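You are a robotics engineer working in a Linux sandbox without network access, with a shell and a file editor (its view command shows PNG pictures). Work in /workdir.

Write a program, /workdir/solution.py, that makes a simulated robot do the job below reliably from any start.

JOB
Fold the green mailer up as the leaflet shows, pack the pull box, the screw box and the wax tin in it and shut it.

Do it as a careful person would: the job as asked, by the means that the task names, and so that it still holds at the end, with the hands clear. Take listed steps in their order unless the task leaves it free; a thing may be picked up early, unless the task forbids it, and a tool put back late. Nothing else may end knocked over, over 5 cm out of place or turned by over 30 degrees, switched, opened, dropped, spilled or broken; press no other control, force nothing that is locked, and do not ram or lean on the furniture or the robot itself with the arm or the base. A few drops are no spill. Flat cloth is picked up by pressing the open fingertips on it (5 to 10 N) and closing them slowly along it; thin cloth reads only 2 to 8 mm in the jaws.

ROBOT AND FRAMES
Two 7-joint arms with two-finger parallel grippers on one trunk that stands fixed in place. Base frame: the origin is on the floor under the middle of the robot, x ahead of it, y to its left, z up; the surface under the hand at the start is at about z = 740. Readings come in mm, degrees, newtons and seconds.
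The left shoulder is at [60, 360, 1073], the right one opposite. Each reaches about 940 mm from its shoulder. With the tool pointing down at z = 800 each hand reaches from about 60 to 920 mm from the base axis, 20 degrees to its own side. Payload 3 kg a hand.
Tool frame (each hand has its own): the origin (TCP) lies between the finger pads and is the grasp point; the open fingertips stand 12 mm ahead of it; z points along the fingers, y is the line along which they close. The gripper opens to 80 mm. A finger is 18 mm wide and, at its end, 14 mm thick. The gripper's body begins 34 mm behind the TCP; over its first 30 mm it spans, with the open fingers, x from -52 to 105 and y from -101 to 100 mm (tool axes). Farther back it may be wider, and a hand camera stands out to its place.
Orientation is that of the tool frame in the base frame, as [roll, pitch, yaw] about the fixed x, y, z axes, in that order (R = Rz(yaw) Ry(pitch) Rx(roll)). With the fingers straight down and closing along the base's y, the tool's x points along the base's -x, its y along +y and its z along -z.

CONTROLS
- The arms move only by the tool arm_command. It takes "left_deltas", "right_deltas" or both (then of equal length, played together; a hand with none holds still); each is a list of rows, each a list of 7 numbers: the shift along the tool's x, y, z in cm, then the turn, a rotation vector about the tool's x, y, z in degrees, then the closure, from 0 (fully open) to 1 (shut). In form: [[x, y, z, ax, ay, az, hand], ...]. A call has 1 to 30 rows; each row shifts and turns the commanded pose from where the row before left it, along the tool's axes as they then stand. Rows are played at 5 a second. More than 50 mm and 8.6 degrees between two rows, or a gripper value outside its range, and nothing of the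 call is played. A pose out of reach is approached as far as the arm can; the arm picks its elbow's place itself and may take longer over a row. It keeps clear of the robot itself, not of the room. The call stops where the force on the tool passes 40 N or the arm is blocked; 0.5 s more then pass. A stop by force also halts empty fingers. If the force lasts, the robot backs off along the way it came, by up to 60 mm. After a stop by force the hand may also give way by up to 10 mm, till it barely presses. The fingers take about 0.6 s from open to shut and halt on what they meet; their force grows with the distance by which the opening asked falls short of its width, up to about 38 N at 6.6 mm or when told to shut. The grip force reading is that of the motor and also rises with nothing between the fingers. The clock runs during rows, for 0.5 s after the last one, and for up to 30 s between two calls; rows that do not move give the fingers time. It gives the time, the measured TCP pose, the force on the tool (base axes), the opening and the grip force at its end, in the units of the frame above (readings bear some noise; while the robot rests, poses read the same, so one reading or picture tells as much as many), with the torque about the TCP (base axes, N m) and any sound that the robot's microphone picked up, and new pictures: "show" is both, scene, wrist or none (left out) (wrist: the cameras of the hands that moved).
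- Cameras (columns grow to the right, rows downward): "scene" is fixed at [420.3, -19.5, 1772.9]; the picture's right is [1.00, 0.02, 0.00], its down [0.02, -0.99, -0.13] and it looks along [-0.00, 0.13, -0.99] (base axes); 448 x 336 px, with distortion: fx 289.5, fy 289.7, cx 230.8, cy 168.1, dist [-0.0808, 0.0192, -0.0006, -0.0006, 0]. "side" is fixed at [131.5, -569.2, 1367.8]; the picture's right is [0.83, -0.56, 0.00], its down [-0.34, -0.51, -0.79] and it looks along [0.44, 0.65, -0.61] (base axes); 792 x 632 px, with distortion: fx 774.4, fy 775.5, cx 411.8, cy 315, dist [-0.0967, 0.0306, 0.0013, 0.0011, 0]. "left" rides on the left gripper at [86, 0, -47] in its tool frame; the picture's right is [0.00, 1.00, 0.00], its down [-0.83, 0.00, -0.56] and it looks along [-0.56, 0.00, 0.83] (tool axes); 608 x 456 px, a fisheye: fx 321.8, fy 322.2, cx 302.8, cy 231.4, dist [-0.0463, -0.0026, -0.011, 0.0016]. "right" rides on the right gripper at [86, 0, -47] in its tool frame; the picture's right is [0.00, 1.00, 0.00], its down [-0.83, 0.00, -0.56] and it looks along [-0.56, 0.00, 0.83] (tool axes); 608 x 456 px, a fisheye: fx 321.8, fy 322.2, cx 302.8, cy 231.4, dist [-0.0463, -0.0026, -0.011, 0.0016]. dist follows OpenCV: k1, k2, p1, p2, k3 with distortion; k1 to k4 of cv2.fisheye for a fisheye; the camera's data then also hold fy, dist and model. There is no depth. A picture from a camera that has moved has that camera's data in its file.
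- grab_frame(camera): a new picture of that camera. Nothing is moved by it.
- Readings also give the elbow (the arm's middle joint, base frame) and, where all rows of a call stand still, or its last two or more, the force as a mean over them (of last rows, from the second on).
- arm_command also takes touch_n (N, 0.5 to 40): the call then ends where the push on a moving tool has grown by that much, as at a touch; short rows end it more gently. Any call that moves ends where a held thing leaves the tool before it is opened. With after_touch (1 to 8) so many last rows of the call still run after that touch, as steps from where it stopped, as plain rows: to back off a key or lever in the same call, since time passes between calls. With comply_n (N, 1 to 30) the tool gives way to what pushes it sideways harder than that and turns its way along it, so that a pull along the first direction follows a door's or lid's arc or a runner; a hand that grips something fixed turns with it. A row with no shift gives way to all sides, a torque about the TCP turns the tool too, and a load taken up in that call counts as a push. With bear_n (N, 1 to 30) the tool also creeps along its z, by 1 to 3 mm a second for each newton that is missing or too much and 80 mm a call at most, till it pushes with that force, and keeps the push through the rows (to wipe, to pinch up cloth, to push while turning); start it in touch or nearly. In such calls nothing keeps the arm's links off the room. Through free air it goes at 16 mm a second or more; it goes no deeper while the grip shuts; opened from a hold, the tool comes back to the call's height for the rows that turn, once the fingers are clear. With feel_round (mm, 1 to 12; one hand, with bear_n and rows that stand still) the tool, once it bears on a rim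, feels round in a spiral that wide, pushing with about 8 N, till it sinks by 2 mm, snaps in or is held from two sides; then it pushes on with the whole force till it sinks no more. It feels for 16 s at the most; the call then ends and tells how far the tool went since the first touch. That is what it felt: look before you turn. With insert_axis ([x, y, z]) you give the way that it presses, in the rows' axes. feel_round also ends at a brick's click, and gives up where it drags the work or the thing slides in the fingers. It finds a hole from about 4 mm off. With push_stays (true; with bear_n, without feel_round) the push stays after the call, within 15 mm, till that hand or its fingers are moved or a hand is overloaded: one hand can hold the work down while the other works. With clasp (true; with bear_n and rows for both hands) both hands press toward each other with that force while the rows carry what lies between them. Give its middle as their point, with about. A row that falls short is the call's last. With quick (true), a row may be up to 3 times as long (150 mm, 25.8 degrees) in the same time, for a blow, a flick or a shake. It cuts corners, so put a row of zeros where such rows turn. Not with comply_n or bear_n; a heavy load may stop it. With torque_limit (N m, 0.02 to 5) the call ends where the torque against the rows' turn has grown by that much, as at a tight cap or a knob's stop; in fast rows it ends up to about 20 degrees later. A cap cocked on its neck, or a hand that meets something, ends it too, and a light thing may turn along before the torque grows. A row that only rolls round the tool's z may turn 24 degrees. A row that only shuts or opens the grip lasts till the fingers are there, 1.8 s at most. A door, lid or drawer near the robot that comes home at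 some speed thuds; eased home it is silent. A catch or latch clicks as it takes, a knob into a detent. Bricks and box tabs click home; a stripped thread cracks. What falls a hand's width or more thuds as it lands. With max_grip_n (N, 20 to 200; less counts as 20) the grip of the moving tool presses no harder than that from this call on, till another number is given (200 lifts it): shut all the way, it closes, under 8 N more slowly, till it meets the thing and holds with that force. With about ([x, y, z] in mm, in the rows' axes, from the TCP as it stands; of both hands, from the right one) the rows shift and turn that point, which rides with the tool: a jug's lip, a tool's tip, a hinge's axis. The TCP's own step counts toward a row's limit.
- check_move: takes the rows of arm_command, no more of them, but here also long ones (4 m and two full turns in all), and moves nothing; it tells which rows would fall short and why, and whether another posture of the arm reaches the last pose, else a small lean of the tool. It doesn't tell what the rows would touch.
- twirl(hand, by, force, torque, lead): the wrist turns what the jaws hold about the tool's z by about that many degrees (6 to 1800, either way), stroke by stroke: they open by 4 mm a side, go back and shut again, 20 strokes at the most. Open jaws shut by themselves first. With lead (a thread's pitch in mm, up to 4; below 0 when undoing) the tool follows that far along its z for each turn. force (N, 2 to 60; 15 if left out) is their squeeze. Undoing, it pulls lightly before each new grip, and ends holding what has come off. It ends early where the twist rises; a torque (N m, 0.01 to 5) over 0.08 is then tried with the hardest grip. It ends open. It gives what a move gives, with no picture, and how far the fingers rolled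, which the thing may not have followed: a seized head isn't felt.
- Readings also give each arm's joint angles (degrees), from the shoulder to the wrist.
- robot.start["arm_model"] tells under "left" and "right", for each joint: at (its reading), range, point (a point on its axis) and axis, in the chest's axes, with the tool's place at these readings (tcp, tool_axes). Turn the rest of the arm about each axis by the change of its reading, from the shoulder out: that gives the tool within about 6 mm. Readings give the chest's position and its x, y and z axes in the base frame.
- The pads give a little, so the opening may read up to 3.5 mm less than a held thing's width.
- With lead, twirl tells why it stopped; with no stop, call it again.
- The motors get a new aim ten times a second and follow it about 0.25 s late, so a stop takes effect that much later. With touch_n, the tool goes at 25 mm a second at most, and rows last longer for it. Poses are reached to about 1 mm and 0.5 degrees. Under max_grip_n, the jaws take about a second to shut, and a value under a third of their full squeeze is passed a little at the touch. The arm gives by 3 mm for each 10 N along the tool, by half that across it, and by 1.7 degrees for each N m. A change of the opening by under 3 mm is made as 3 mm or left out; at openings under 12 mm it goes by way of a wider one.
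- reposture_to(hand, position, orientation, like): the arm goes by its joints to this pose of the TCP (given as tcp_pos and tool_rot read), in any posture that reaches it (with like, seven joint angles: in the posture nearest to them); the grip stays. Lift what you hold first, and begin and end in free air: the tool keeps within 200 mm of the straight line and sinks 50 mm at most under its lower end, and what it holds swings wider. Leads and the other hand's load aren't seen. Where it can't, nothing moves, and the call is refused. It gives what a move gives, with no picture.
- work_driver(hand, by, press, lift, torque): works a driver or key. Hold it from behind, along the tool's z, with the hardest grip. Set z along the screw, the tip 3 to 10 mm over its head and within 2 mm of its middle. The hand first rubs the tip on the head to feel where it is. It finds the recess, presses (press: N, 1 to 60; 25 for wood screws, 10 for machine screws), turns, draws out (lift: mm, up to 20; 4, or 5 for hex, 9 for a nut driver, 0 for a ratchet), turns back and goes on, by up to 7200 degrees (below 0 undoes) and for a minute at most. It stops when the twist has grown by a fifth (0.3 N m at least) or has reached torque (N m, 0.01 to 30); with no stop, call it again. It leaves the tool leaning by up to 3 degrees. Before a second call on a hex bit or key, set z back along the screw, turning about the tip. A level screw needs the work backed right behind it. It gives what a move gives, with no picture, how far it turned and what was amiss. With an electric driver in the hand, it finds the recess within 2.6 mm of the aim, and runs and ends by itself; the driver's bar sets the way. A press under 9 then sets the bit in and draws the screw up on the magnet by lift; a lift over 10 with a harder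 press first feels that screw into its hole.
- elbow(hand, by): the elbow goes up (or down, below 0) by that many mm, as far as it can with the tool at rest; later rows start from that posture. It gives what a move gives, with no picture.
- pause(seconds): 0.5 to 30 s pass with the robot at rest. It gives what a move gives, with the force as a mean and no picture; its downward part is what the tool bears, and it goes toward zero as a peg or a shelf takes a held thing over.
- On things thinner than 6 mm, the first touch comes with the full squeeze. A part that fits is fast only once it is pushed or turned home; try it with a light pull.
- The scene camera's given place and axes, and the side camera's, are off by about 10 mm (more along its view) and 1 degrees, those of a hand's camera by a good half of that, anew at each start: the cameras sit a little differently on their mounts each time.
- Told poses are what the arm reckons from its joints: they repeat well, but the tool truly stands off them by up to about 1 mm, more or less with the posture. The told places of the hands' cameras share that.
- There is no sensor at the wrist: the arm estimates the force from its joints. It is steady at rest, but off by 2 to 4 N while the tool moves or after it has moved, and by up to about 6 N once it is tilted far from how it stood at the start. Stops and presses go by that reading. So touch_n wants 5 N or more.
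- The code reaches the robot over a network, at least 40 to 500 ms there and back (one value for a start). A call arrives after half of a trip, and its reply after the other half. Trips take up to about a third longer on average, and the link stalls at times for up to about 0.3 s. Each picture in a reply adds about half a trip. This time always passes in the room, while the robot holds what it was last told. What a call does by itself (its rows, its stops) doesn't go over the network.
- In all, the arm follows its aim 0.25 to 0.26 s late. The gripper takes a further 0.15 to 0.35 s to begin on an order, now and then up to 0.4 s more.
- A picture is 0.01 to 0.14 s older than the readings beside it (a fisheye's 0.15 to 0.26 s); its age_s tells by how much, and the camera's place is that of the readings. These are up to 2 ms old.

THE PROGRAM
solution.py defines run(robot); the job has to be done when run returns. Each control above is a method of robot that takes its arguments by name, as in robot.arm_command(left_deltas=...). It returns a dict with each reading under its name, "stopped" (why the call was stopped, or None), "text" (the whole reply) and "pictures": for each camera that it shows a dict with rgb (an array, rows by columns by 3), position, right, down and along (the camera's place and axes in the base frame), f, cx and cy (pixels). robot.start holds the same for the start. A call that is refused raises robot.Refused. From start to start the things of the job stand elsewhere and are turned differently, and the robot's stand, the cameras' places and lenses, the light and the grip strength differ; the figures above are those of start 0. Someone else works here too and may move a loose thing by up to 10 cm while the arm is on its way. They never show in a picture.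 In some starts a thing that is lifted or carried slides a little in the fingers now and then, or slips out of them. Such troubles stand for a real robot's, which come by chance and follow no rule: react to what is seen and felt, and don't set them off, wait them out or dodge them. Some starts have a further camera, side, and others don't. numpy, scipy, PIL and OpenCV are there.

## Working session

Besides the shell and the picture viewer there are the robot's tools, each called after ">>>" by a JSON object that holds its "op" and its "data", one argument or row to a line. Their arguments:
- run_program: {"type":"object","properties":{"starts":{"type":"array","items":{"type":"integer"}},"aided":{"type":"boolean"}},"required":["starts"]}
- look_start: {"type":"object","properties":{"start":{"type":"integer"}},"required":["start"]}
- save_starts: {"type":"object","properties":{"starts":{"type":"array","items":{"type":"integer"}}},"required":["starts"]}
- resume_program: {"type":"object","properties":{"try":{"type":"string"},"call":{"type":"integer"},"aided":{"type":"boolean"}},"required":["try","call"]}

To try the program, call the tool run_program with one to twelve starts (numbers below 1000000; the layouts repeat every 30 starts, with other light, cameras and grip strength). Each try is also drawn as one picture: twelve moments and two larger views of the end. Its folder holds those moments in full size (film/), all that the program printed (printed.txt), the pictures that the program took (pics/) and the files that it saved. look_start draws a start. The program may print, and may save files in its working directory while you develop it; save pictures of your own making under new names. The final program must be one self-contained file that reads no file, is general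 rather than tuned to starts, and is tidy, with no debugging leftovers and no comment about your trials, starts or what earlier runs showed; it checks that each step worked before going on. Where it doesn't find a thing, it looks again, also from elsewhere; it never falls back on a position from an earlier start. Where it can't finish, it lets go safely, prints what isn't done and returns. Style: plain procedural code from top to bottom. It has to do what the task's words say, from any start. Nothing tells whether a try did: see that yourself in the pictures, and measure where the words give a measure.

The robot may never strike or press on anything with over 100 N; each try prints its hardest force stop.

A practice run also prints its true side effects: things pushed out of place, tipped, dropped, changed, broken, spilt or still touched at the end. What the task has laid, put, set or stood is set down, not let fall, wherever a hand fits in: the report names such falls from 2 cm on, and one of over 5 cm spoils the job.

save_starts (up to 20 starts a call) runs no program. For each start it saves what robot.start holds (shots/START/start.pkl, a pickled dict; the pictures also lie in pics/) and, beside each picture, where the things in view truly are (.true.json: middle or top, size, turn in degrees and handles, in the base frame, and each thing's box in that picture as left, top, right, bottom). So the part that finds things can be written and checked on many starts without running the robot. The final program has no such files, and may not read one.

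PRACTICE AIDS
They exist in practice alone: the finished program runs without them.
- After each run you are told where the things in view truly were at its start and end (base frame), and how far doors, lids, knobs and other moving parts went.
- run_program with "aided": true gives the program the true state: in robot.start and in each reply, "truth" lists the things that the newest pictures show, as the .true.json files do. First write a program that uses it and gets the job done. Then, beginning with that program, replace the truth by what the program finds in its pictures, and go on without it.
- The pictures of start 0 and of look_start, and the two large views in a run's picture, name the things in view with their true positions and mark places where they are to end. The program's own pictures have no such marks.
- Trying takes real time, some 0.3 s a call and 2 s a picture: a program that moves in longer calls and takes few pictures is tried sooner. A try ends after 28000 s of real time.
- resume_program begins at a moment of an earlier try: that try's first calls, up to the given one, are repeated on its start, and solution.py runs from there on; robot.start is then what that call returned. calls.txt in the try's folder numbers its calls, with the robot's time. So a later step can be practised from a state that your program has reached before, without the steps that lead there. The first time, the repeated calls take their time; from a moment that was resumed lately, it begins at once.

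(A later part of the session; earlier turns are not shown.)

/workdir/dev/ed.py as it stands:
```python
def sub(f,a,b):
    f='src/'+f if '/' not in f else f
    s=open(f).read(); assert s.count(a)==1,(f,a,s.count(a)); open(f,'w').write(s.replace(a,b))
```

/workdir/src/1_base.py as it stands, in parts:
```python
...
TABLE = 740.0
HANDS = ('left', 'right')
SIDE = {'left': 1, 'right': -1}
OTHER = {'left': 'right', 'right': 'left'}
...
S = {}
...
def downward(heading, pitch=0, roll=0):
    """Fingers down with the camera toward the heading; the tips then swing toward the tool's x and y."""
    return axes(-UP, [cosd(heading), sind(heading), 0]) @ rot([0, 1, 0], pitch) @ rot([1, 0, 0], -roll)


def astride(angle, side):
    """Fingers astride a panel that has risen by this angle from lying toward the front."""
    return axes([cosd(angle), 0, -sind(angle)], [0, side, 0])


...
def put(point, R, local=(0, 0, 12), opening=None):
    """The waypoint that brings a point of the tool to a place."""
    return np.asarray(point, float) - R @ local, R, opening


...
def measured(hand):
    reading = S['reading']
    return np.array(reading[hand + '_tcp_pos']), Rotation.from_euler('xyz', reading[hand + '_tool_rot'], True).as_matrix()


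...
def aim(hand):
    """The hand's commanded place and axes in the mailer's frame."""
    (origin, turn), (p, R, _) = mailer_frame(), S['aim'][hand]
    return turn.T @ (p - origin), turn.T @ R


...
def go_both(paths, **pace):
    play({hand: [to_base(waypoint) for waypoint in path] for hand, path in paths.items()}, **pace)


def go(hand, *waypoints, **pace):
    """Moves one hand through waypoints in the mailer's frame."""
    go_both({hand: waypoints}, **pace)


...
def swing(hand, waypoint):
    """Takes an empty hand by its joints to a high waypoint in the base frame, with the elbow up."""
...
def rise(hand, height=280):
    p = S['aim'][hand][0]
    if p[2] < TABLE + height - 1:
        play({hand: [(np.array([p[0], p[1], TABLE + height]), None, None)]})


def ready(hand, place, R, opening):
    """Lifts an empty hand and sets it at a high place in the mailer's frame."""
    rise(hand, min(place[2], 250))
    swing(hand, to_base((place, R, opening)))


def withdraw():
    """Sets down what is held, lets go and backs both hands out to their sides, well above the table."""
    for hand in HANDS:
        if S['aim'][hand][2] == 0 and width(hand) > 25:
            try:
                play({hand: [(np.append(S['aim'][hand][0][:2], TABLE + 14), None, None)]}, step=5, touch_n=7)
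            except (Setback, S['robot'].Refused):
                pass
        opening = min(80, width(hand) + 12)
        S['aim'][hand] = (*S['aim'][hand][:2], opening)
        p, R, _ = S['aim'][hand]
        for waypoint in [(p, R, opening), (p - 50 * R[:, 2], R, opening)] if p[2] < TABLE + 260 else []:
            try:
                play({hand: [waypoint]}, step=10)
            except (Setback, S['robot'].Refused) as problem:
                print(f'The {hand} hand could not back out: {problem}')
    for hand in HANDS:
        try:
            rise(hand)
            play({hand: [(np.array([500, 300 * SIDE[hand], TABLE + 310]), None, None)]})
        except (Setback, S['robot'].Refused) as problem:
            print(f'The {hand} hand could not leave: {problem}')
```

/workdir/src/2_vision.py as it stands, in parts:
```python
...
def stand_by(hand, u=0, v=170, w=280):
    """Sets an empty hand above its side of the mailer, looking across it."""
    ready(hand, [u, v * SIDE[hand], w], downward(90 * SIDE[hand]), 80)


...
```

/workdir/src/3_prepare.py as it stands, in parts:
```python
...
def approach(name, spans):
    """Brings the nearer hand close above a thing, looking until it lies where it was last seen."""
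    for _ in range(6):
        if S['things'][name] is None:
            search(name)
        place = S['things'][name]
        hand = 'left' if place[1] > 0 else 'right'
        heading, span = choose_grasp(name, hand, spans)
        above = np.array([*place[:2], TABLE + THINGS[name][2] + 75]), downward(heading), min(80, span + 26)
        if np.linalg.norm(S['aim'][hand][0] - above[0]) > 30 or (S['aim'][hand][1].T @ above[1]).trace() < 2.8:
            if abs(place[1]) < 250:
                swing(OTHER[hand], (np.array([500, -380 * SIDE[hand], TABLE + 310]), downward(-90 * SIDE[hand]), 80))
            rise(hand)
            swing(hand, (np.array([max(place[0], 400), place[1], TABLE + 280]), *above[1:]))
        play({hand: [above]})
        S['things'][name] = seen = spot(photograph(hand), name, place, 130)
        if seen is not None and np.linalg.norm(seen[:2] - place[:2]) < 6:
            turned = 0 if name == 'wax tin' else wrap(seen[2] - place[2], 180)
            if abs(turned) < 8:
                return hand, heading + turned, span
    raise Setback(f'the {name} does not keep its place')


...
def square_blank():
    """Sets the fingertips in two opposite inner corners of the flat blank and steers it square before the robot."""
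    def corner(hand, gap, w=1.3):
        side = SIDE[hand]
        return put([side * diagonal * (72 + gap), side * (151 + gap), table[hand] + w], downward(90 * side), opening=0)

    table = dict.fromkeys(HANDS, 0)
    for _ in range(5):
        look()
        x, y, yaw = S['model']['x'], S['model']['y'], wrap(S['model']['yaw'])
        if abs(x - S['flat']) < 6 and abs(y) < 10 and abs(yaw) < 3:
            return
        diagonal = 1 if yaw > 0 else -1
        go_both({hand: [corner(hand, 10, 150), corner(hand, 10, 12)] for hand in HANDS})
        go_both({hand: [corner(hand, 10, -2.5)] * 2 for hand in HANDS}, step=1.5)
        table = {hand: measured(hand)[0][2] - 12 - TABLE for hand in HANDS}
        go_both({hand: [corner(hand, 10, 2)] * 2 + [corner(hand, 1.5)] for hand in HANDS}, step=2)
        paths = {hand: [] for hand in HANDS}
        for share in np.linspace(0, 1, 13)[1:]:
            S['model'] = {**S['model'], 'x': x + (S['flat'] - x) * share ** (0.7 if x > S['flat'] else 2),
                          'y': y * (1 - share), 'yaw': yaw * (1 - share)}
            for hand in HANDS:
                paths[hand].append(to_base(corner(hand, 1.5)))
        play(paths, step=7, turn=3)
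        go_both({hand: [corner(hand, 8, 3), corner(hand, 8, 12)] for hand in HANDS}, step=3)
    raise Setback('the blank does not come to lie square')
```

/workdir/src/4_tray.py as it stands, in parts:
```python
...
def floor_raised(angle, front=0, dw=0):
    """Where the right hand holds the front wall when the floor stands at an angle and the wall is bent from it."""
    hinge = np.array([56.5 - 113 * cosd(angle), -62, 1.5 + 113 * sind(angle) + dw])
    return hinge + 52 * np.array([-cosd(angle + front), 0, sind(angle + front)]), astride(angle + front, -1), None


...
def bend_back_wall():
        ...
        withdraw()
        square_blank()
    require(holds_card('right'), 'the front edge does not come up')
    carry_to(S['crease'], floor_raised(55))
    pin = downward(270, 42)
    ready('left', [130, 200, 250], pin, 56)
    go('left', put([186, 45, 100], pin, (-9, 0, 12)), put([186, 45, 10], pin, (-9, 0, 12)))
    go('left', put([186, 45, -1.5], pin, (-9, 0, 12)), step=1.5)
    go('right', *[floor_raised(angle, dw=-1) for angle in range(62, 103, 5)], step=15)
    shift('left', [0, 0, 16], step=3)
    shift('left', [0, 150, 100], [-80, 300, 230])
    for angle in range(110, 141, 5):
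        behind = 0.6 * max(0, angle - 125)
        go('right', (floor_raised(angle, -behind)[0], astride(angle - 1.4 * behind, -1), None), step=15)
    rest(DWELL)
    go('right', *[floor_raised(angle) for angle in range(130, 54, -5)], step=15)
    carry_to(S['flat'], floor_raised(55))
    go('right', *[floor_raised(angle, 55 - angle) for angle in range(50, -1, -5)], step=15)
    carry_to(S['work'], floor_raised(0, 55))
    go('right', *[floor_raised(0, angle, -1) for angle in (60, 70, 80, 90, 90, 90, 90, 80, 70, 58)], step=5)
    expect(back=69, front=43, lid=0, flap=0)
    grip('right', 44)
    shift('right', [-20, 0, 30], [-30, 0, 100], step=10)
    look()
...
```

```bash
cd /workdir && cat src/5_lid.py src/9_run.py; cat mk.sh; cat dev/dbg.py; cat dev/sum.sh dev/lg.sh
```

```text
# ---------------------------------------------------------------- the lid's wings and flap

def fold_wing(hand):
    """Pushes a wing of the upright lid far in while the other hand holds the front wall."""
    side, name, R = SIDE[hand], hand + ' wing', from_side(SIDE[hand], 65, 90)
    finger = (0, -22 * np.sign(R[2, 1]), 12)

    def push(angle):
        point = [56.5 - 42 * sind(angle), side * (82 + 42 * cosd(angle)), 125]
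        return touch(point, [cosd(angle), side * sind(angle), 0], rot(UP, side * np.interp(angle, [90, 150], [0, 15])) @ R, finger, (9, 7))

    look()
    take_front_wall(OTHER[hand], 26)
    ready(hand, [70, 250 * side, 210], R, 30)
    go(hand, put([85, 200 * side, 125], R, finger), push(-25))
    go(hand, *map(push, [*range(0, 121, 15), 130, 140, 148, 155, 162]), step=8)
    rest(DWELL)
    go(hand, *map(push, range(140, 59, -15)), put([0, 220 * side, 150], R, finger), step=15)
    leave_front_wall(OTHER[hand])
    expect(**{name: 87})
    look()
    require(S['model'][name] > 78, f'the {name} does not stay folded')


def take_side_wall():
    """The left hand pinches its side wall near the front, leaning clear of the lid."""
    place, R = np.array([-29, 90, 52]), downward(180, -38)
    ready('left', [-50, 170, 250], downward(180), 44)
    go('left', (place + [-28, 30, 70], None, None), (place + [-20, 0, 40], R, None))
    go('left', (place, R, None), step=15)
    grip('left', 0)
    require(holds_card('left', 3), 'the fingers missed the side wall')
    shift('left', [0, 0, -3], step=2)


def leave_side_wall():
    shift('left', [0, 0, 3])
    grip('left', 32)
    place = aim('left')[0]
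    go('left', (place + [-20, 0, 27], None, None), (place + [-22, 55, 30], downward(180, -25), None),
       (place + [-15, 140, 55], downward(180), None), (place + [60, 200, 130], None, None), step=20)


def along_lid(angle):
    """The direction of a lid that has swung forward from upright by this angle."""
    return np.array([-sind(angle), 0, cosd(angle)])


def flap_crease(angle, v):
    return np.array([56.5, v, 60.5]) + 109.5 * along_lid(angle)


def fold_flap():
    """Holds the flap upright and carries it back and down, which creases the flap and leaves the lid wide open."""
    def hold(angle, reach=42):
        return flap_crease(angle, -35) + reach * UP, astride(90, -1), None

    look()
    take_side_wall()
    ready('right', [20, -150, 280], astride(90, -1), 48)
    go('right', hold(0, 90), hold(0))
    grip('right', 0)
    require(holds_card('right'), 'the fingers missed the flap')
    go('right', *map(hold, range(-5, -111, -5)), step=10)
    rest(DWELL)
    go('right', *map(hold, range(-105, -59, 5)), step=10)
    grip('right', 40)
    go('right', hold(-60, 110), ([60, -200, 260], None, None))
    leave_side_wall()
    expect(lid=-60, flap=60)
    look()
    require(S['model']['lid'] < -50 and S['model']['flap'] > 45, 'the lid does not stay open')


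# ---------------------------------------------------------------- packing

FLOOR_U, FLOOR_V = np.arange(-54, 55), np.arange(-83, 84)


def mark_contents(view):
    """A map of the mailer's floor, rows along v and columns along u, that marks whatever is not green card."""
    origin, turn = mailer_frame()
    points = np.dstack([*np.meshgrid(FLOOR_U, FLOOR_V), np.full((len(FLOOR_V), len(FLOOR_U)), 24)])
    tone = sample(view['tone'], project(view, origin + points @ turn.T, S['model']))
    soft = cv2.GaussianBlur(tone, (0, 0), 1.5)
    marks = np.uint8(((tone[..., 1] < 0.45) | (soft[..., 2] < -0.22)) & (soft[..., 0] > -1.3))
    outlines, _ = cv2.findContours(marks, cv2.RETR_EXTERNAL, cv2.CHAIN_APPROX_SIMPLE)
    return cv2.morphologyEx(cv2.fillPoly(marks, outlines, 1), cv2.MORPH_OPEN, np.ones((11, 11))) > 0


def contents(hand):
    """Looks into the mailer from straight above."""
    rise(hand, 215)
    go(hand, ([55, 0, 215], downward(180), 80))
    views = photograph(hand)
    require(fit(views), 'the mailer does not look as it should')
    return mark_contents(views[0])


def free_until(v, span):
    """The u up to which the floor is free, from the front wall on, in a lane of this span."""
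    lane = S['contents'][np.abs(FLOOR_V - v) < span / 2].any(0)
    return FLOOR_U[lane.argmax() if lane.any() else -1]


def bring_in(hand, name, span, R, place):
    """Carries a thing low to the mailer's side and lifts it over the wall to above a place (u, v)."""
    low, high = THINGS[name][2] + 25, THINGS[name][2] + 76
    beside = (125 + THINGS[name][0] / 2) * SIDE[hand]
    S['things'][name] = None
    go(hand, ([place[0], 1.15 * beside, low], R, None), ([place[0], beside, high], R, None), ([*place, high], R, None), step=25)
    require(holds(hand, span), f'the {name} slipped out')


def lay_across(name):
    """Sets the long box down across the middle of the floor, with the hand leaning clear of the lid."""
    hand, _, span = pick(name, THINGS[name][1:2], 13)
    bring_in(hand, name, span, rot(ACROSS, -10) @ downward(90 * SIDE[hand]), (0, 0))
    go(hand, ([0, 0, 75], None, None), ([6, 0, 41], None, None), step=8)
    grip(hand, span + 6)
    go(hand, ([0, 0, 75], None, None), ([-20, 0, 140], None, None), step=10)
    return hand, False


def lay_in_front(name):
    """Sets a small thing before the long box, out of the flap's way; without room there it goes on top."""
    length, breadth, height = THINGS[name]
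    hand, _, span = pick(name, [length], 13)
    lanes = [side * (54.5 - length / 2) for side in (-SIDE[hand], SIDE[hand])]
    places = [(min(free_until(v, length - 8), 5) - breadth / 2 - 1.5, v, 3) for v in lanes if free_until(v, length - 8) - breadth > -52]
    u, v, ground = places[0] if places else (26, -lanes[0], 30)
    bring_in(hand, name, span, downward(180), (u, 0.8 * v))
    go(hand, ([u, 0.85 * v, height + 44], None, None), ([u, v, ground + height + 12.5], None, None), step=7)
    shift(hand, [3, 0, 0])
    grip(hand, span + 5.5)
    shift(hand, [0, 0, 40], [-10, 0, 120], step=10)
    return hand, not places


def pack(name, lay):
    """Packs a thing, unless it is seen to lie inside already."""
    def gained(marks):
        return marks.sum() > S['contents'].sum() + 500

    look()
    marks = contents('right') if S['things'][name] is None else S['contents']
    if not gained(marks):
        hand, stacked = lay(name)
        marks = contents(hand)
        require(stacked or gained(marks), f'the {name} is not seen inside')
    S['contents'] = marks


def slide_to_back():
    """Pushes the long box against the back wall with both fingers."""
    look()
    S['contents'] = contents('left')
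    start = max(free_until(0, 90) - 14, -43)
    require(free_until(0, 90) > start + 8, 'there is no room for the fingers before the pull box')
    go('left', ([start, 0, 140], downward(180), 48), ([start, 0, 70], None, None))
    go('left', ([start, 0, 33], None, None), step=8)
    go('left', ([3, 0, 33], None, None), ([-8, 0, 33], None, None), step=4)
    go('left', ([-20, 0, 140], None, None))
    S['contents'] = contents('left')
    require(free_until(0, 90) > -2, 'the pull box does not lie at the back wall')


# ---------------------------------------------------------------- shutting

def shut_lid():
    """One right finger swings the lid over by its flap and tucks the flap in; the other presses the lid home."""
    upright = astride(90, -1)

    def push_flap(lid, flap, pitch):
        R, heel = rot(ACROSS, -pitch) @ upright, 14 * (lid + flap - 90 < pitch)
        point = flap_crease(lid, -35) + (30 + heel) * along_lid(lid + flap) + 1.5 * along_lid(lid + flap - 90)
        return put(point, R, (0, 21 + heel, 12), 42)

    def swing_lid(angles, span, pitches):
        go('right', *[push_flap(angle, 88, np.interp(angle, span, pitches)) for angle in angles], step=8)

    def press_lid(lid, opening=80):
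        point = flap_crease(lid, -35) - 31 * along_lid(lid) + 1.5 * along_lid(lid - 90)
        return put(point, rot(ACROSS, -np.interp(lid, [68, 90], [22, 10])) @ upright, (0, -opening / 2, 12), opening)

    look()
    lid = S['model']['lid']
    start = push_flap(lid, S['model']['flap'] - 25, -15)
    take_side_wall()
    ready('right', [100, -170, 280], start[1], 42)
    go('right', (start[0] + 70 * UP, None, None), start)
    go('right', push_flap(lid, 60, -15), push_flap(lid + 2, 75, -15), step=6)
    swing_lid(np.linspace(lid + 8, 15, 11), [-30, 18], [-15, 0])
    leave_side_wall()
    swing_lid([22, 29, 36, 42, 48], [18, 48], [0, 15])
    backstop = downward(180, 45)
    ready('left', [90, 260, 200], backstop, 80)
    go('left', put([100, 150, 90], backstop, (9, 0, 12)), put([85, 20, 52], backstop, (9, 0, 12)))
    go('left', put([57.5, 20, 52], backstop, (9, 0, 12)), step=4)
    go('right', *[push_flap(lid, flap, np.interp(lid, [48, 64], [15, 22]))
                  for lid, flap in ((52, 99), (56, 109), (60, 112), (64, 112), (68, 106))], step=3)
    go('right', *[press_lid(68, opening) for opening in range(44, 81, 6)], *map(press_lid, (76, 84, 90, 93)), step=3)
    rest(DWELL)
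    shift('left', [28, 0, 0], [40, 230, 70])
    shift('right', [0, 0, 12], step=3)
    shift('right', [0, 0, 70], [50, -150, 160])
    expect(lid=90)
    expect(flap=90, left_wing=90, right_wing=90, loose=False)
    for hand in HANDS:
        stand_by(hand, 0, 260, 180)
    require(fit(photograph(*HANDS)) and S['model']['lid'] > 81, 'the lid does not stay shut')


# ---------------------------------------------------------------- the job

STEPS = [
    ('find the mailer', survey, ()),
    ('clear the space round it', clear_space, ()),
    ('lay it square', square_blank, ()),
    ('raise the back wall', bend_back_wall, ()),
    ('raise the front wall', bend_front_wall, ()),
    ('fold the left side', fold_side, ('left',)),
    ('fold the right side', fold_side, ('right',)),
    ('fold the right wing', fold_wing, ('right',)),
    ('fold the left wing', fold_wing, ('left',)),
    ('fold the flap', fold_flap, ()),
    ('pack the pull box', pack, ('pull box', lay_across)),
    ('slide it to the back', slide_to_back, ()),
    ('pack the screw box', pack, ('screw box', lay_in_front)),
    ('pack the wax tin', pack, ('wax tin', lay_in_front)),
    ('shut the lid', shut_lid, ())]


def begin(robot):
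    S.clear()
    S.update(robot=robot, reading=robot.start, views=None, clicks=0, loose=[], sweeps=[500, 440, 560], things=dict.fromkeys(THINGS))
    S['contents'] = np.zeros((len(FLOOR_V), len(FLOOR_U)), bool)
    S['aim'] = {hand: (*measured(hand), float(np.clip(width(hand), 0, 80))) for hand in HANDS}
    S['model'] = dict.fromkeys(['x', 'y', 'yaw', *PANELS, *((hand, k) for hand in HANDS for k in range(6))], 0.0)


def run(robot):
    begin(robot)
    for number, (title, step, arguments) in enumerate(STEPS):
        for _ in range(8 if step in (clear_space, pack) else 3):
            try:
                step(*arguments)
                break
            except (Setback, robot.Refused) as problem:
                print(f'Could not {title}: {problem}')
                withdraw()
        else:
            print('Not done: ' + ', '.join(title for title, _, _ in STEPS[number:]))
            return
    print('The mailer is folded, packed and shut.')
# sh mk.sh FIRST LAST TRIES [run folder]  -> debug build;  sh mk.sh final -> clean build
if [ "$1" = final ]; then cat src/*.py > solution.py; exit; fi
cat src/*.py dev/dbg.py > solution.py; if [ -n "$X" ]; then cat dev/$X.py >> solution.py; fi
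python - "$@" >> solution.py <<'P'
import sys,base64
f,l,t=map(int,sys.argv[1:4]); st=None
if len(sys.argv)>4:
    st=base64.b64encode(open(f'runs/{sys.argv[4]}/state_{f-1}.pkl','rb').read()).decode()
    import re
    tm=[x.split()[2] for x in open(f'runs/{sys.argv[4]}/log.txt') if x.startswith(f'== {f-1} ')][0]
    print([x.strip() for x in open(f'runs/{sys.argv[4]}/calls.txt') if abs(float(x.split()[1])-float(tm))<3],tm,file=sys.stderr)
print(f'FIRST, LAST, TRIES, STATE = {f}, {l}, {t}, {st!r}')
P


# ======== debug layer
import pickle, time
import builtins
def print(*a):
    with open('log.txt', 'a') as f: builtins.print(*a, file=f)
np.set_printoptions(precision=1, suppress=True, linewidth=200)
TN = {'front': 'front wall', 'back': 'back wall', 'lid': 'lid', 'flap': 'tuck flap', 'left wing': 'left lid wing', 'right wing': 'right lid wing'}
def short(n): return ''.join(w[0] for w in n.split()).upper() if ' ' in n else n
D = {'T': {}, 'n': 0, 'save': True}
def _truth(r):
    if r.get('truth'): D['T'] = {t['name'].replace('green mailer ', ''): t for t in r['truth']}
def tstr():
    T = D['T']; m = T.get('green mailer')
    return (f"({m['centre'][0]:.0f},{m['centre'][1]:.0f},{m['centre'][2]:.0f},{wrap(m['yaw'] + 90):.0f},t{m['tilt']}) " if m else '') + ' '.join(
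        f"{short(n)}={T[TN.get(n, n)]['now']:.0f}" for n in PANELS if TN.get(n, n) in T and abs(T[TN.get(n, n)]['now']) > 1.5)
def mstr(m): return f"({m['x']:.1f},{m['y']:.1f},{m['yaw']:.1f}) " + ' '.join(f"{short(n)}={m[n]:.0f}" for n in S['loose'])
_note = note
def note(r):
    _note(r); _truth(r)
    odd = [l for l in r['text'].split('\n') if not l.startswith(('left_', 'right_', 'time_s', 'chest', 'truth', 'left joints', 'right joints', 'stops so far')) and l.strip()]
    if odd: print('  TEXT', r['time_s'], ' '.join(odd)[:240])
    if D.get('trace'):
        import inspect
        f = [x for x in inspect.stack()[1:] if x.function not in ('play', 'go', 'go_both', 'shift', 'grip', 'rest', 'swing', 'ready', 'rise', 'stand_by', 'photograph')][0]
        print(f"  {r['time_s']:.0f} {f.function}:{f.lineno}", *(f"{h[0]}({','.join(f'{c:.1f}' for c in mailer_frame()[1].T @ (measured(h)[0] - mailer_frame()[0]))}) w{r[h + '_width']} F{np.linalg.norm(r[h + '_force']):.0f}" for h in HANDS if measured(h)[0][2] < 985), tstr()) if min(measured(h)[0][2] for h in HANDS) < 985 else None
def photograph(*hands):
    rest(0.5); out = []
    for h in hands:
        r = S['robot'].grab_frame(camera=h); T0 = D['T']; _truth(r); D['T'] = {**T0, **D['T']}
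        out.append(make_view(h, r['pictures'][h]))
        if D['save']: pickle.dump(dict(hand=h, pic=r['pictures'][h], truth=D['T'], model=dict(S['model']), loose=list(S['loose'])), open(f"v{D['n']:03d}.pkl", 'wb'))
        D['n'] += 1
    return out
_refine = refine
def refine(views, model, spread, *a, **k):
    m, q = _refine(views, model, spread, *a, **k)
    print(f"  fit v{D['n'] - 1} q={q:.2f}", mstr(m), '|', tstr())
    if ('left', 0) in spread: print('  mount', *(np.round([m[h, i] for i in range(6)], 2).tolist() for h in HANDS))
    return m, q
_match, _spot = match, spot
def match(*a):
    r = _match(*a)
    if a[5] == 1: D['sc'].append(round(float(r[0]), 2))
    return r
def spot(views, name, *a, **k):
    D['sc'] = []; r = _spot(views, name, *a, **k); t = D['T'].get(name)
    print(f"  spot v{D['n'] - 1}", name, r, D['sc'], '|', t and (t['centre'], t['yaw'], t['tilt']))
    return r
_mark = mark_contents
def mark_contents(view):
    m = _mark(view); cv2.imwrite(f"m{D['n'] - 1:03d}.png", np.uint8(m) * 255); o, T = mailer_frame()
    print('  contents', m.sum(), {n: (T.T @ (np.array(D['T'][n]['centre']) - o)).round().tolist() for n in THINGS if n in D['T']})
    return m
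def keep(tag):
    st = {k: v for k, v in S.items() if k not in ('robot', 'reading', 'views')}
    pickle.dump(st, open(f"state_{tag}.pkl", 'wb')); print('==', tag, S['reading']['time_s'])
_clip = np.clip
D['trace'] = True
def run(robot):
    import traceback
    begin(robot); D['robot'] = robot
    if STATE:
        import base64; aim0 = S['aim']; S.update(pickle.loads(base64.b64decode(STATE))); D['n'] = 100
    for number, (title, step, arguments) in enumerate(STEPS):
        if not FIRST <= number <= LAST: continue
        for _ in range(8 if TRIES > 1 and step in (clear_space, pack) else TRIES):
            try:
                step(*arguments); keep(number)
                if number == 0: print({k: S[k] for k in ('work', 'flat', 'crease', 'stand')})
                break
            except (Setback, robot.Refused) as problem:
                print(f'Could not {title}: {problem}', [f'{x.name}:{x.lineno}' for x in traceback.extract_tb(problem.__traceback__)]); builtins.print(f'Could not {title}: {problem}')
                if TRIES > 1: withdraw()
        else: return
    builtins.print('ok')
for r in runs/$1*; do echo "$r: $(grep -E "TEXT|Could|==" $r/log.txt | grep -v 'heard: click, click$' | sed "s/; the commanded pose is now the measured one//; s/(the readings are from after the stop)//; s/'run:[0-9]*', //; s/^== \([0-9]*\) .*/\1/" | cut -c1-190 | tr '\n' ' ')"; done
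# sh dev/lg.sh RUN FROMSTEP [pattern]
awk -v s="$2" 'BEGIN{p=(s==0)} p; $1=="==" && $2==s-1 {p=1}' runs/$1*/log.txt | grep -E "${3:-.}" | sed 's/ L\?R\?[FB]E=\(89\|90\)//g; s/ [LR]OW=\(89\|90\)//g; s/ front=\(89\|90\)//; s/ [LR]WT=\(89\|9[01]\)//g; s/ [LR]IW=\(8[89]\|90\)//g' | cut -c1-210
```

```bash
cd /workdir && ls -d runs/060*; sh dev/lg.sh 060_start15 3 | head -60; sh dev/lg.sh 060_start10 3 | head -48
```

```text
runs/060_start10
runs/060_start15
runs/060_start19
runs/060_start26
runs/060_start28
runs/060_start3
  198 lift_front_edge:763 l(79.4,-44.7,25.2) w71.9 F2 r(-87.5,-61.7,24.2) w75.9 F2 (436,0,742,-1,t0) 
  200 lift_front_edge:765 l(79.2,-44.8,17.6) w71.9 F16 r(-87.6,-61.9,24.4) w75.9 F1 (436,0,742,-1,t0) 
  203 lift_front_edge:766 l(79.3,-44.8,17.6) w71.9 F15 r(-82.4,-61.6,13.9) w76.3 F8 (436,0,741,-1,t0) 
  205 lift_front_edge:768 l(81.5,-45.0,17.8) w71.9 F10 r(-73.7,-61.5,13.8) w77.4 F13 (438,0,741,-1,t0) 
  206 lift_front_edge:771 l(82.1,-45.1,17.8) w71.9 F9 r(-71.7,-61.8,13.8) w77.2 F15 (440,0,741,0,t0) 
  213 lift_front_edge:772 l(82.9,-44.5,18.0) w71.9 F10 r(-48.6,-61.9,98.0) w76.8 F11 (448,0,767,0,t27) front=7 back=26
  216 lift_front_edge:772 l(83.0,-44.5,18.0) w71.9 F10 r(-23.4,-62.2,131.3) w77.0 F11 (456,0,778,0,t40) front=7 back=40
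  222 lift_front_edge:773 l(83.0,-44.5,18.0) w71.9 F10 r(-23.3,-62.3,131.3) w77.0 F11 (456,0,778,0,t40) front=7 back=40
  227 lift_front_edge:774 l(82.3,-44.6,17.9) w71.9 F8 r(-94.8,-61.9,67.7) w75.9 F2 (444,0,757,0,t16) back=16 ROW=2
  233 fork_front_edge:784 l(81.0,-45.0,18.2) w71.9 F10 r(-58.5,-62.1,126.3) w40.3 F3 (453,0,777,0,t39) front=3 back=38 ROW=2
  235 fork_front_edge:784 l(81.0,-45.0,18.2) w71.9 F10 r(-43.6,-61.8,142.3) w40.3 F3 (458,0,782,0,t46) front=4 back=45 ROW=2
  236 fork_front_edge:785 l(81.4,-44.8,18.2) w71.9 F13 r(-38.1,-62.1,136.6) w40.3 F3 (458,0,782,0,t45) front=5 back=45
  237 fork_front_edge:786 l(81.4,-44.8,18.2) w71.9 F12 r(-38.7,-62.0,136.8) w2.6 F3 (463,0,786,0,t52) front=4 back=51
  239 bend_back_wall:806 l(79.4,-44.8,29.9) w71.9 F3 r(-38.3,-62.2,136.6) w2.6 F2 (467,0,789,0,t48) front=6 back=43 lid=5
  242 bend_back_wall:807 l(79.4,185.8,230.3) w71.9 F3 r(-38.2,-62.1,136.8) w2.6 F2 (468,0,790,0,t47) front=7 back=42
  243 carry_to:797 l(106.3,184.7,229.7) w71.9 F4 r(-38.0,-62.0,137.0) w2.6 F2 (445,0,791,0,t46) front=8 back=40
  244 bend_back_wall:815 r(-37.8,-62.2,136.9) w2.6 F1 (445,0,791,0,t46) front=8 back=40
  246 bend_back_wall:815 r(-37.9,-62.1,136.9) w2.6 F2 (445,0,791,0,t46) front=8 back=39
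  247 bend_back_wall:815 r(-37.9,-62.3,136.9) w2.6 F2 (445,-1,791,0,t46) front=8 back=39
  250 bend_back_wall:816 l(187.0,46.7,25.4) w56.1 F2 r(-37.9,-62.2,136.9) w2.6 F1 (445,-1,791,0,t46) front=8 back=39 lid=6
  252 bend_back_wall:817 l(186.5,46.6,17.7) w56.1 F15 r(-37.6,-62.2,136.6) w2.6 F2 (445,-1,791,0,t46) front=8 back=38 lid=8
  254 bend_back_wall:818 l(186.9,46.7,17.7) w56.1 F15 r(92.5,-61.6,169.2) w2.6 F17 (487,-1,798,0,t94) front=8 back=94
  256 bend_back_wall:819 l(185.3,46.4,29.4) w56.1 F1 r(93.2,-61.6,169.2) w2.6 F18 (488,-1,798,0,t94) front=8 back=94
  260 bend_back_wall:820 r(93.2,-61.6,169.2) w2.6 F18 (488,-1,798,0,t94) front=8 back=94
  261 bend_back_wall:823 r(116.2,-61.7,165.3) w2.6 F16 (496,-1,797,0,t102) front=8 back=102
  262 bend_back_wall:823 r(131.6,-61.5,160.6) w2.6 F18 (501,-1,796,0,t107) front=8 back=107
  263 bend_back_wall:823 r(144.6,-61.5,155.3) w2.6 F24 (505,0,794,0,t112) front=8 back=111
  264 bend_back_wall:823 r(152.2,-61.6,139.4) w2.6 F4 (496,-1,788,0,t126) back=125
  265 bend_back_wall:823 r(161.1,-61.0,132.7) w2.6 F5 (500,0,785,0,t131) front=-4 back=130
  266 bend_back_wall:823 r(169.5,-60.9,125.1) w2.6 F6 (504,0,782,0,t136) front=-7 back=135
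  267 bend_back_wall:823 r(178.4,-60.9,118.3) w2.6 F9 (507,0,781,0,t141) front=-9 back=138 lid=3 ROW=-2
  287 bend_back_wall:824 r(178.7,-60.9,118.1) w2.9 F10 (507,0,781,0,t141) front=-9 back=138 lid=3 ROW=-2
  TEXT 290.9 stopped in row 15 (right hand): the force on the tool passed its limit at 47 N (the readings are from after the stop); the commanded pose is now the measured one
  291 bend_back_wall:825 r(7.4,-59.9,163.6) w2.4 F3 (454,0,797,0,t72) front=-2 back=72
Could not raise the back wall: stopped in row 15 (right hand): the force on the tool passed its limit at 47 N (the readings are from after the stop); the commanded pose is now the measured one ['run:1336', 'ben
  293 withdraw:217 r(8.7,-60.4,164.7) w2.4 F1 (455,0,798,-1,t73) back=72
  295 withdraw:217 r(8.7,-60.3,164.7) w2.4 F1 (454,0,798,-1,t73) back=72
  296 withdraw:217 r(8.6,-60.3,164.8) w14.5 F1 (452,2,796,0,t72) back=71
  298 withdraw:217 r(-7.1,-60.0,211.7) w14.5 F1 (452,2,796,0,t72) back=71
  299 withdraw:223 r(-7.3,-60.1,211.8) w14.5 F2 (452,2,796,0,t72) back=71
  fit v19 q=0.56 (413.3,1.9,-0.0)  | (452,2,796,0,t72) 
  fit v19 q=0.08 (555.7,-28.5,20.7)  | (452,2,796,0,t72) 
  fit v21 q=0.55 (413.2,2.2,-0.0)  | (452,2,796,0,t72) 
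  fit v21 q=0.13 (569.7,5.0,1.9)  | (452,2,796,0,t72) 
  fit v23 q=0.57 (413.1,1.8,-0.0)  | (452,2,796,0,t72) 
  fit v23 q=0.15 (508.1,8.7,2.2)  | (452,2,796,0,t72) 
Could not raise the back wall: the mailer does not look as it should ['run:1336', 'bend_back_wall:803', 'look:447']
  fit v25 q=0.55 (413.3,2.1,-0.0)  | (452,2,796,0,t72) 
  fit v25 q=0.10 (548.2,-26.0,16.8)  | (452,2,796,0,t72) 
  fit v27 q=0.55 (413.2,2.1,-0.0)  | (452,2,796,0,t72) 
  fit v27 q=0.13 (569.9,4.7,1.8)  | (452,2,796,0,t72) 
  fit v29 q=0.58 (413.3,1.8,-0.0)  | (452,2,796,0,t72) 
  fit v29 q=0.09 (502.8,3.6,5.6)  | (452,2,796,0,t72) 
Could not raise the back wall: the mailer does not look as it should ['run:1336', 'bend_back_wall:803', 'look:447']
  193 lift_front_edge:763 l(79.2,-44.8,26.1) w71.8 F2 r(-86.6,-61.8,23.8) w75.6 F1 (444,0,742,1,t0) 
  195 lift_front_edge:765 l(79.3,-44.7,18.3) w71.8 F16 r(-87.0,-61.9,24.2) w75.6 F1 (444,0,742,1,t0) 
  198 lift_front_edge:766 l(79.4,-44.7,18.3) w71.8 F15 r(-82.0,-61.3,13.8) w76.0 F8 (444,0,741,1,t0) 
  200 lift_front_edge:768 l(81.9,-45.0,18.5) w71.8 F13 r(-74.2,-61.8,13.8) w76.2 F15 (447,0,741,2,t0) 
  201 lift_front_edge:771 l(82.6,-45.1,18.4) w71.8 F13 r(-72.8,-62.2,13.8) w76.8 F17 (448,0,741,2,t0) 
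  208 lift_front_edge:772 l(83.7,-45.0,18.6) w71.8 F13 r(-49.3,-62.4,98.9) w76.6 F10 (455,0,767,2,t27) front=8 back=26
  212 lift_front_edge:772 l(83.9,-45.0,18.6) w71.8 F14 r(-24.8,-62.0,132.2) w76.6 F12 (463,0,779,2,t41) front=8 back=40
  218 lift_front_edge:773 l(83.9,-45.0,18.6) w71.8 F13 r(-24.8,-62.0,132.2) w76.6 F12 (463,0,779,2,t41) front=8 back=40
  223 lift_front_edge:774 l(83.1,-44.8,18.5) w71.8 F13 r(-95.2,-62.1,67.2) w75.6 F3 (451,0,757,2,t16) back=16 ROW=2
  230 fork_front_edge:784 l(81.8,-44.9,18.6) w71.8 F14 r(-59.1,-62.4,125.9) w39.6 F1 (460,0,777,2,t39) front=3 back=38 ROW=2
  231 fork_front_edge:784 l(81.8,-44.9,18.6) w71.8 F14 r(-43.7,-62.4,141.6) w39.8 F3 (465,0,783,2,t46) front=3 back=46 ROW=2
  232 fork_front_edge:785 l(82.2,-44.8,18.6) w71.8 F13 r(-37.9,-61.5,136.4) w39.6 F1 (465,1,782,2,t45) front=6 back=45 ROW=2
  233 fork_front_edge:786 l(82.1,-44.8,18.6) w71.8 F13 r(-38.8,-61.9,136.5) w2.4 F2 (470,1,787,2,t52) front=3 back=52 ROW=2
  235 bend_back_wall:806 l(79.5,-45.1,30.5) w71.8 F1 r(-38.3,-61.9,136.5) w2.4 F2 (474,1,789,2,t49) front=6 back=44 lid=5
  238 bend_back_wall:807 l(79.0,185.3,230.3) w71.8 F2 r(-38.0,-61.9,136.2) w2.4 F1 (475,1,790,2,t48) front=7 back=42
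  239 carry_to:797 l(99.2,187.7,230.5) w71.8 F2 r(-38.2,-62.1,135.9) w2.4 F2 (452,-1,791,0,t47) front=7 back=41
  240 bend_back_wall:815 r(-38.0,-62.0,135.9) w2.4 F2 (452,-1,791,0,t47) front=7 back=40
  242 bend_back_wall:815 r(-38.2,-62.0,136.0) w2.4 F2 (453,-1,791,0,t46) front=7 back=40
  244 bend_back_wall:815 r(-38.1,-62.1,136.0) w2.4 F2 (453,-1,791,0,t46) front=7 back=40
  247 bend_back_wall:816 l(186.0,46.3,24.8) w55.8 F2 r(-38.2,-62.1,136.0) w2.4 F2 (453,-1,791,0,t46) front=7 back=40 lid=6
  249 bend_back_wall:817 l(185.8,46.3,18.6) w55.8 F13 r(-38.0,-62.0,135.6) w2.4 F4 (453,-1,791,0,t46) front=7 back=38 lid=8
  252 bend_back_wall:818 l(186.0,46.3,18.6) w55.8 F17 r(92.4,-61.1,167.6) w2.4 F12 (496,-1,798,0,t95) front=7 back=95
  254 bend_back_wall:819 l(186.5,46.6,29.3) w55.8 F2 r(92.8,-61.2,167.5) w2.4 F12 (497,-1,798,0,t95) front=7 back=95
  257 bend_back_wall:820 r(92.9,-61.5,167.6) w2.4 F11 (497,-1,798,0,t95) front=7 back=95
  258 bend_back_wall:823 r(115.2,-61.3,163.4) w2.4 F12 (504,-1,797,0,t103) front=7 back=102
  259 bend_back_wall:823 r(129.9,-61.3,159.0) w2.4 F14 (509,-1,796,0,t108) front=7 back=108
  260 bend_back_wall:823 r(141.2,-62.9,149.5) w2.4 F8 (508,-3,792,0,t117) front=2 back=117
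  261 bend_back_wall:823 r(152.7,-62.9,140.0) w2.4 F6 (510,-2,789,0,t124) back=124
  262 bend_back_wall:823 r(162.1,-62.8,133.1) w2.4 F7 (514,-2,786,0,t129) front=-3 back=129
  263 bend_back_wall:823 r(170.7,-62.8,125.3) w2.4 F6 (517,-2,782,0,t135) front=-7 back=134
  264 bend_back_wall:823 r(178.5,-62.7,119.0) w2.6 F11 (520,-2,780,0,t139) front=-9 back=137 lid=2 ROW=-2
  285 bend_back_wall:824 r(178.5,-62.6,118.9) w2.6 F10 (520,-2,780,0,t139) front=-9 back=137 lid=2 ROW=-2
  289 bend_back_wall:825 r(-38.0,-62.7,137.4) w2.4 F3 (447,-3,787,0,t54) back=68
  290 carry_to:797 r(-38.2,-61.7,137.0) w2.4 F3 (477,-2,787,0,t53) back=68
  293 bend_back_wall:827 r(-86.1,-61.8,44.8) w2.4 F3 (454,-2,742,0,t0) front=52 back=68
  294 carry_to:797 r(-86.0,-61.8,45.0) w2.4 F3 (454,-2,742,0,t0) front=52 back=68
  299 bend_back_wall:829 r(-84.7,-62.1,47.1) w2.4 F12 (452,-2,741,0,t0) front=56 back=69
  301 bend_back_wall:831 r(-84.7,-62.3,47.2) w43.8 F2 (452,-2,741,0,t0) front=42 back=69
  304 bend_back_wall:832 r(-113.7,-62.3,144.7) w43.8 F3 (452,-2,741,0,t0) front=42 back=69
  fit v19 q=1.02 (452.6,-1.6,0.0) back=69 front=41 lid=0 flap=0 | (452,-2,741,0,t0) 
== 3 320.9
  327 bend_front_wall:847 l(11.4,88.0,22.9) w79.8 F1 (452,-2,741,0,t0) front=42 back=69
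  330 bend_front_wall:848 l(11.4,88.0,15.9) w79.8 F21 (453,-2,741,0,t0) front=42 back=69
  333 bend_front_wall:849 l(11.6,87.8,15.9) w79.8 F20 (453,-3,741,0,t0) front=42 back=69
  334 bend_front_wall:849 l(11.6,87.8,15.9) w79.8 F20 (453,-3,741,0,t0) front=42 back=69
  337 bend_front_wall:850 l(11.7,87.7,15.9) w79.8 F20 r(-107.4,-41.9,23.0) w49.8 F2 (453,-3,741,0,t0) front=42 back=69
  340 bend_front_wall:851 l(12.9,87.3,16.3) w79.8 F19 r(-45.2,-41.9,55.7) w49.8 F4 (455,-3,741,1,t0) front=116 back=69
  342 bend_front_wall:852 l(13.3,87.2,16.3) w79.8 F17 r(-22.6,-41.5,37.7) w49.6 F18 (456,-3,741,1,t0) front=147 back=69 LFE=-27 RFE=-27
```

```bash
cd /workdir && cat > /tmp/e.py <<'P'
import sys; sys.path.insert(0,'dev')
from ed import sub
sub('3_prepare.py', '''    def corner(hand, gap, w=1.3):
        side = SIDE[hand]
        return put([side * diagonal * (72 + gap), side * (151 + gap), table[hand] + w], downward(90 * side), opening=0)

    table = dict.fromkeys(HANDS, 0)
''', '''    def corner(hand, gap, w=1.4):
        side = SIDE[hand]
        return put([side * diagonal * (79 + gap), side * (151 + gap), w], downward(90 * side), opening=14)

''')
sub('3_prepare.py', '''        go_both({hand: [corner(hand, 10, -2.5)] * 2 for hand in HANDS}, step=1.5)
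        table = {hand: measured(hand)[0][2] - 12 - TABLE for hand in HANDS}
        go_both({hand: [corner(hand, 10, 2)] * 2 + [corner(hand, 1.5)] for hand in HANDS}, step=2)
''', '''        go_both({hand: [corner(hand, 10), corner(hand, 1.5)] for hand in HANDS}, step=2)
''')
sub('3_prepare.py', '''            if abs(place[1]) < 250:
                swing(OTHER[hand], (np.array([500, -380 * SIDE[hand], TABLE + 310]), downward(-90 * SIDE[hand]), 80))
''', '''            make_way(OTHER[hand])
''')
sub('1_base.py', '''def withdraw():''', '''def make_way(hand):
    """Parks an empty hand far out on its side, unless it is there already."""
    if SIDE[hand] * S['aim'][hand][0][1] < 370 or S['aim'][hand][0][2] < TABLE + 250:
        rise(hand)
        swing(hand, (np.array([500, 380 * SIDE[hand], TABLE + 310]), downward(90 * SIDE[hand]), 80))


def withdraw():''')
sub('2_vision.py', '''    ready(hand, [u, v * SIDE[hand], w], downward(90 * SIDE[hand]), 80)
''', '''    place = np.array([max(S['model']['x'] + u, 400), S['model']['y'] + v * SIDE[hand], TABLE + w])
    rise(hand, min(w, 250))
    swing(hand, (place, downward(90 * SIDE[hand]), 80))
''')
sub('5_lid.py', '''    rise(hand, 215)
''', '''    make_way(OTHER[hand])
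    rise(hand, 215)
''')
sub('4_tray.py', '''floor_raised(angle, dw=-1) for angle in range(62, 103, 5)]''', '''floor_raised(angle, dw=1.5) for angle in range(62, 103, 5)]''')
sub('4_tray.py', '''        go('right', (floor_raised(angle, -behind)[0], astride(angle - 1.4 * behind, -1), None), step=15)
''', '''        place = floor_raised(angle, -behind, np.interp(angle, [115, 130], [4, 0]))[0]
        go('right', (place, astride(angle - 1.4 * behind, -1), None), step=15)
''')
sub('4_tray.py', '''floor_raised(angle) for angle in range(130, 54, -5)]''', '''floor_raised(angle, dw=6) for angle in range(130, 54, -5)]''')
P
python /tmp/e.py && grep -n "sorted(hands" src/2_vision.py && sh mk.sh 0 14 3 && python -c "import ast;ast.parse(open('solution.py').read())"
```

```text
216:        for hand in sorted(hands, key=lambda hand: SIDE[hand] * aim(hand)[0][1]):
```

```bash
cd /workdir && python - <<'P'
import sys; sys.path.insert(0,'dev')
from ed import sub
sub('2_vision.py', "SIDE[hand] * aim(hand)[0][1])", "SIDE[hand] * S['aim'][hand][0][1])")
P
sh mk.sh 0 14 3
```

```text
(no output)
```

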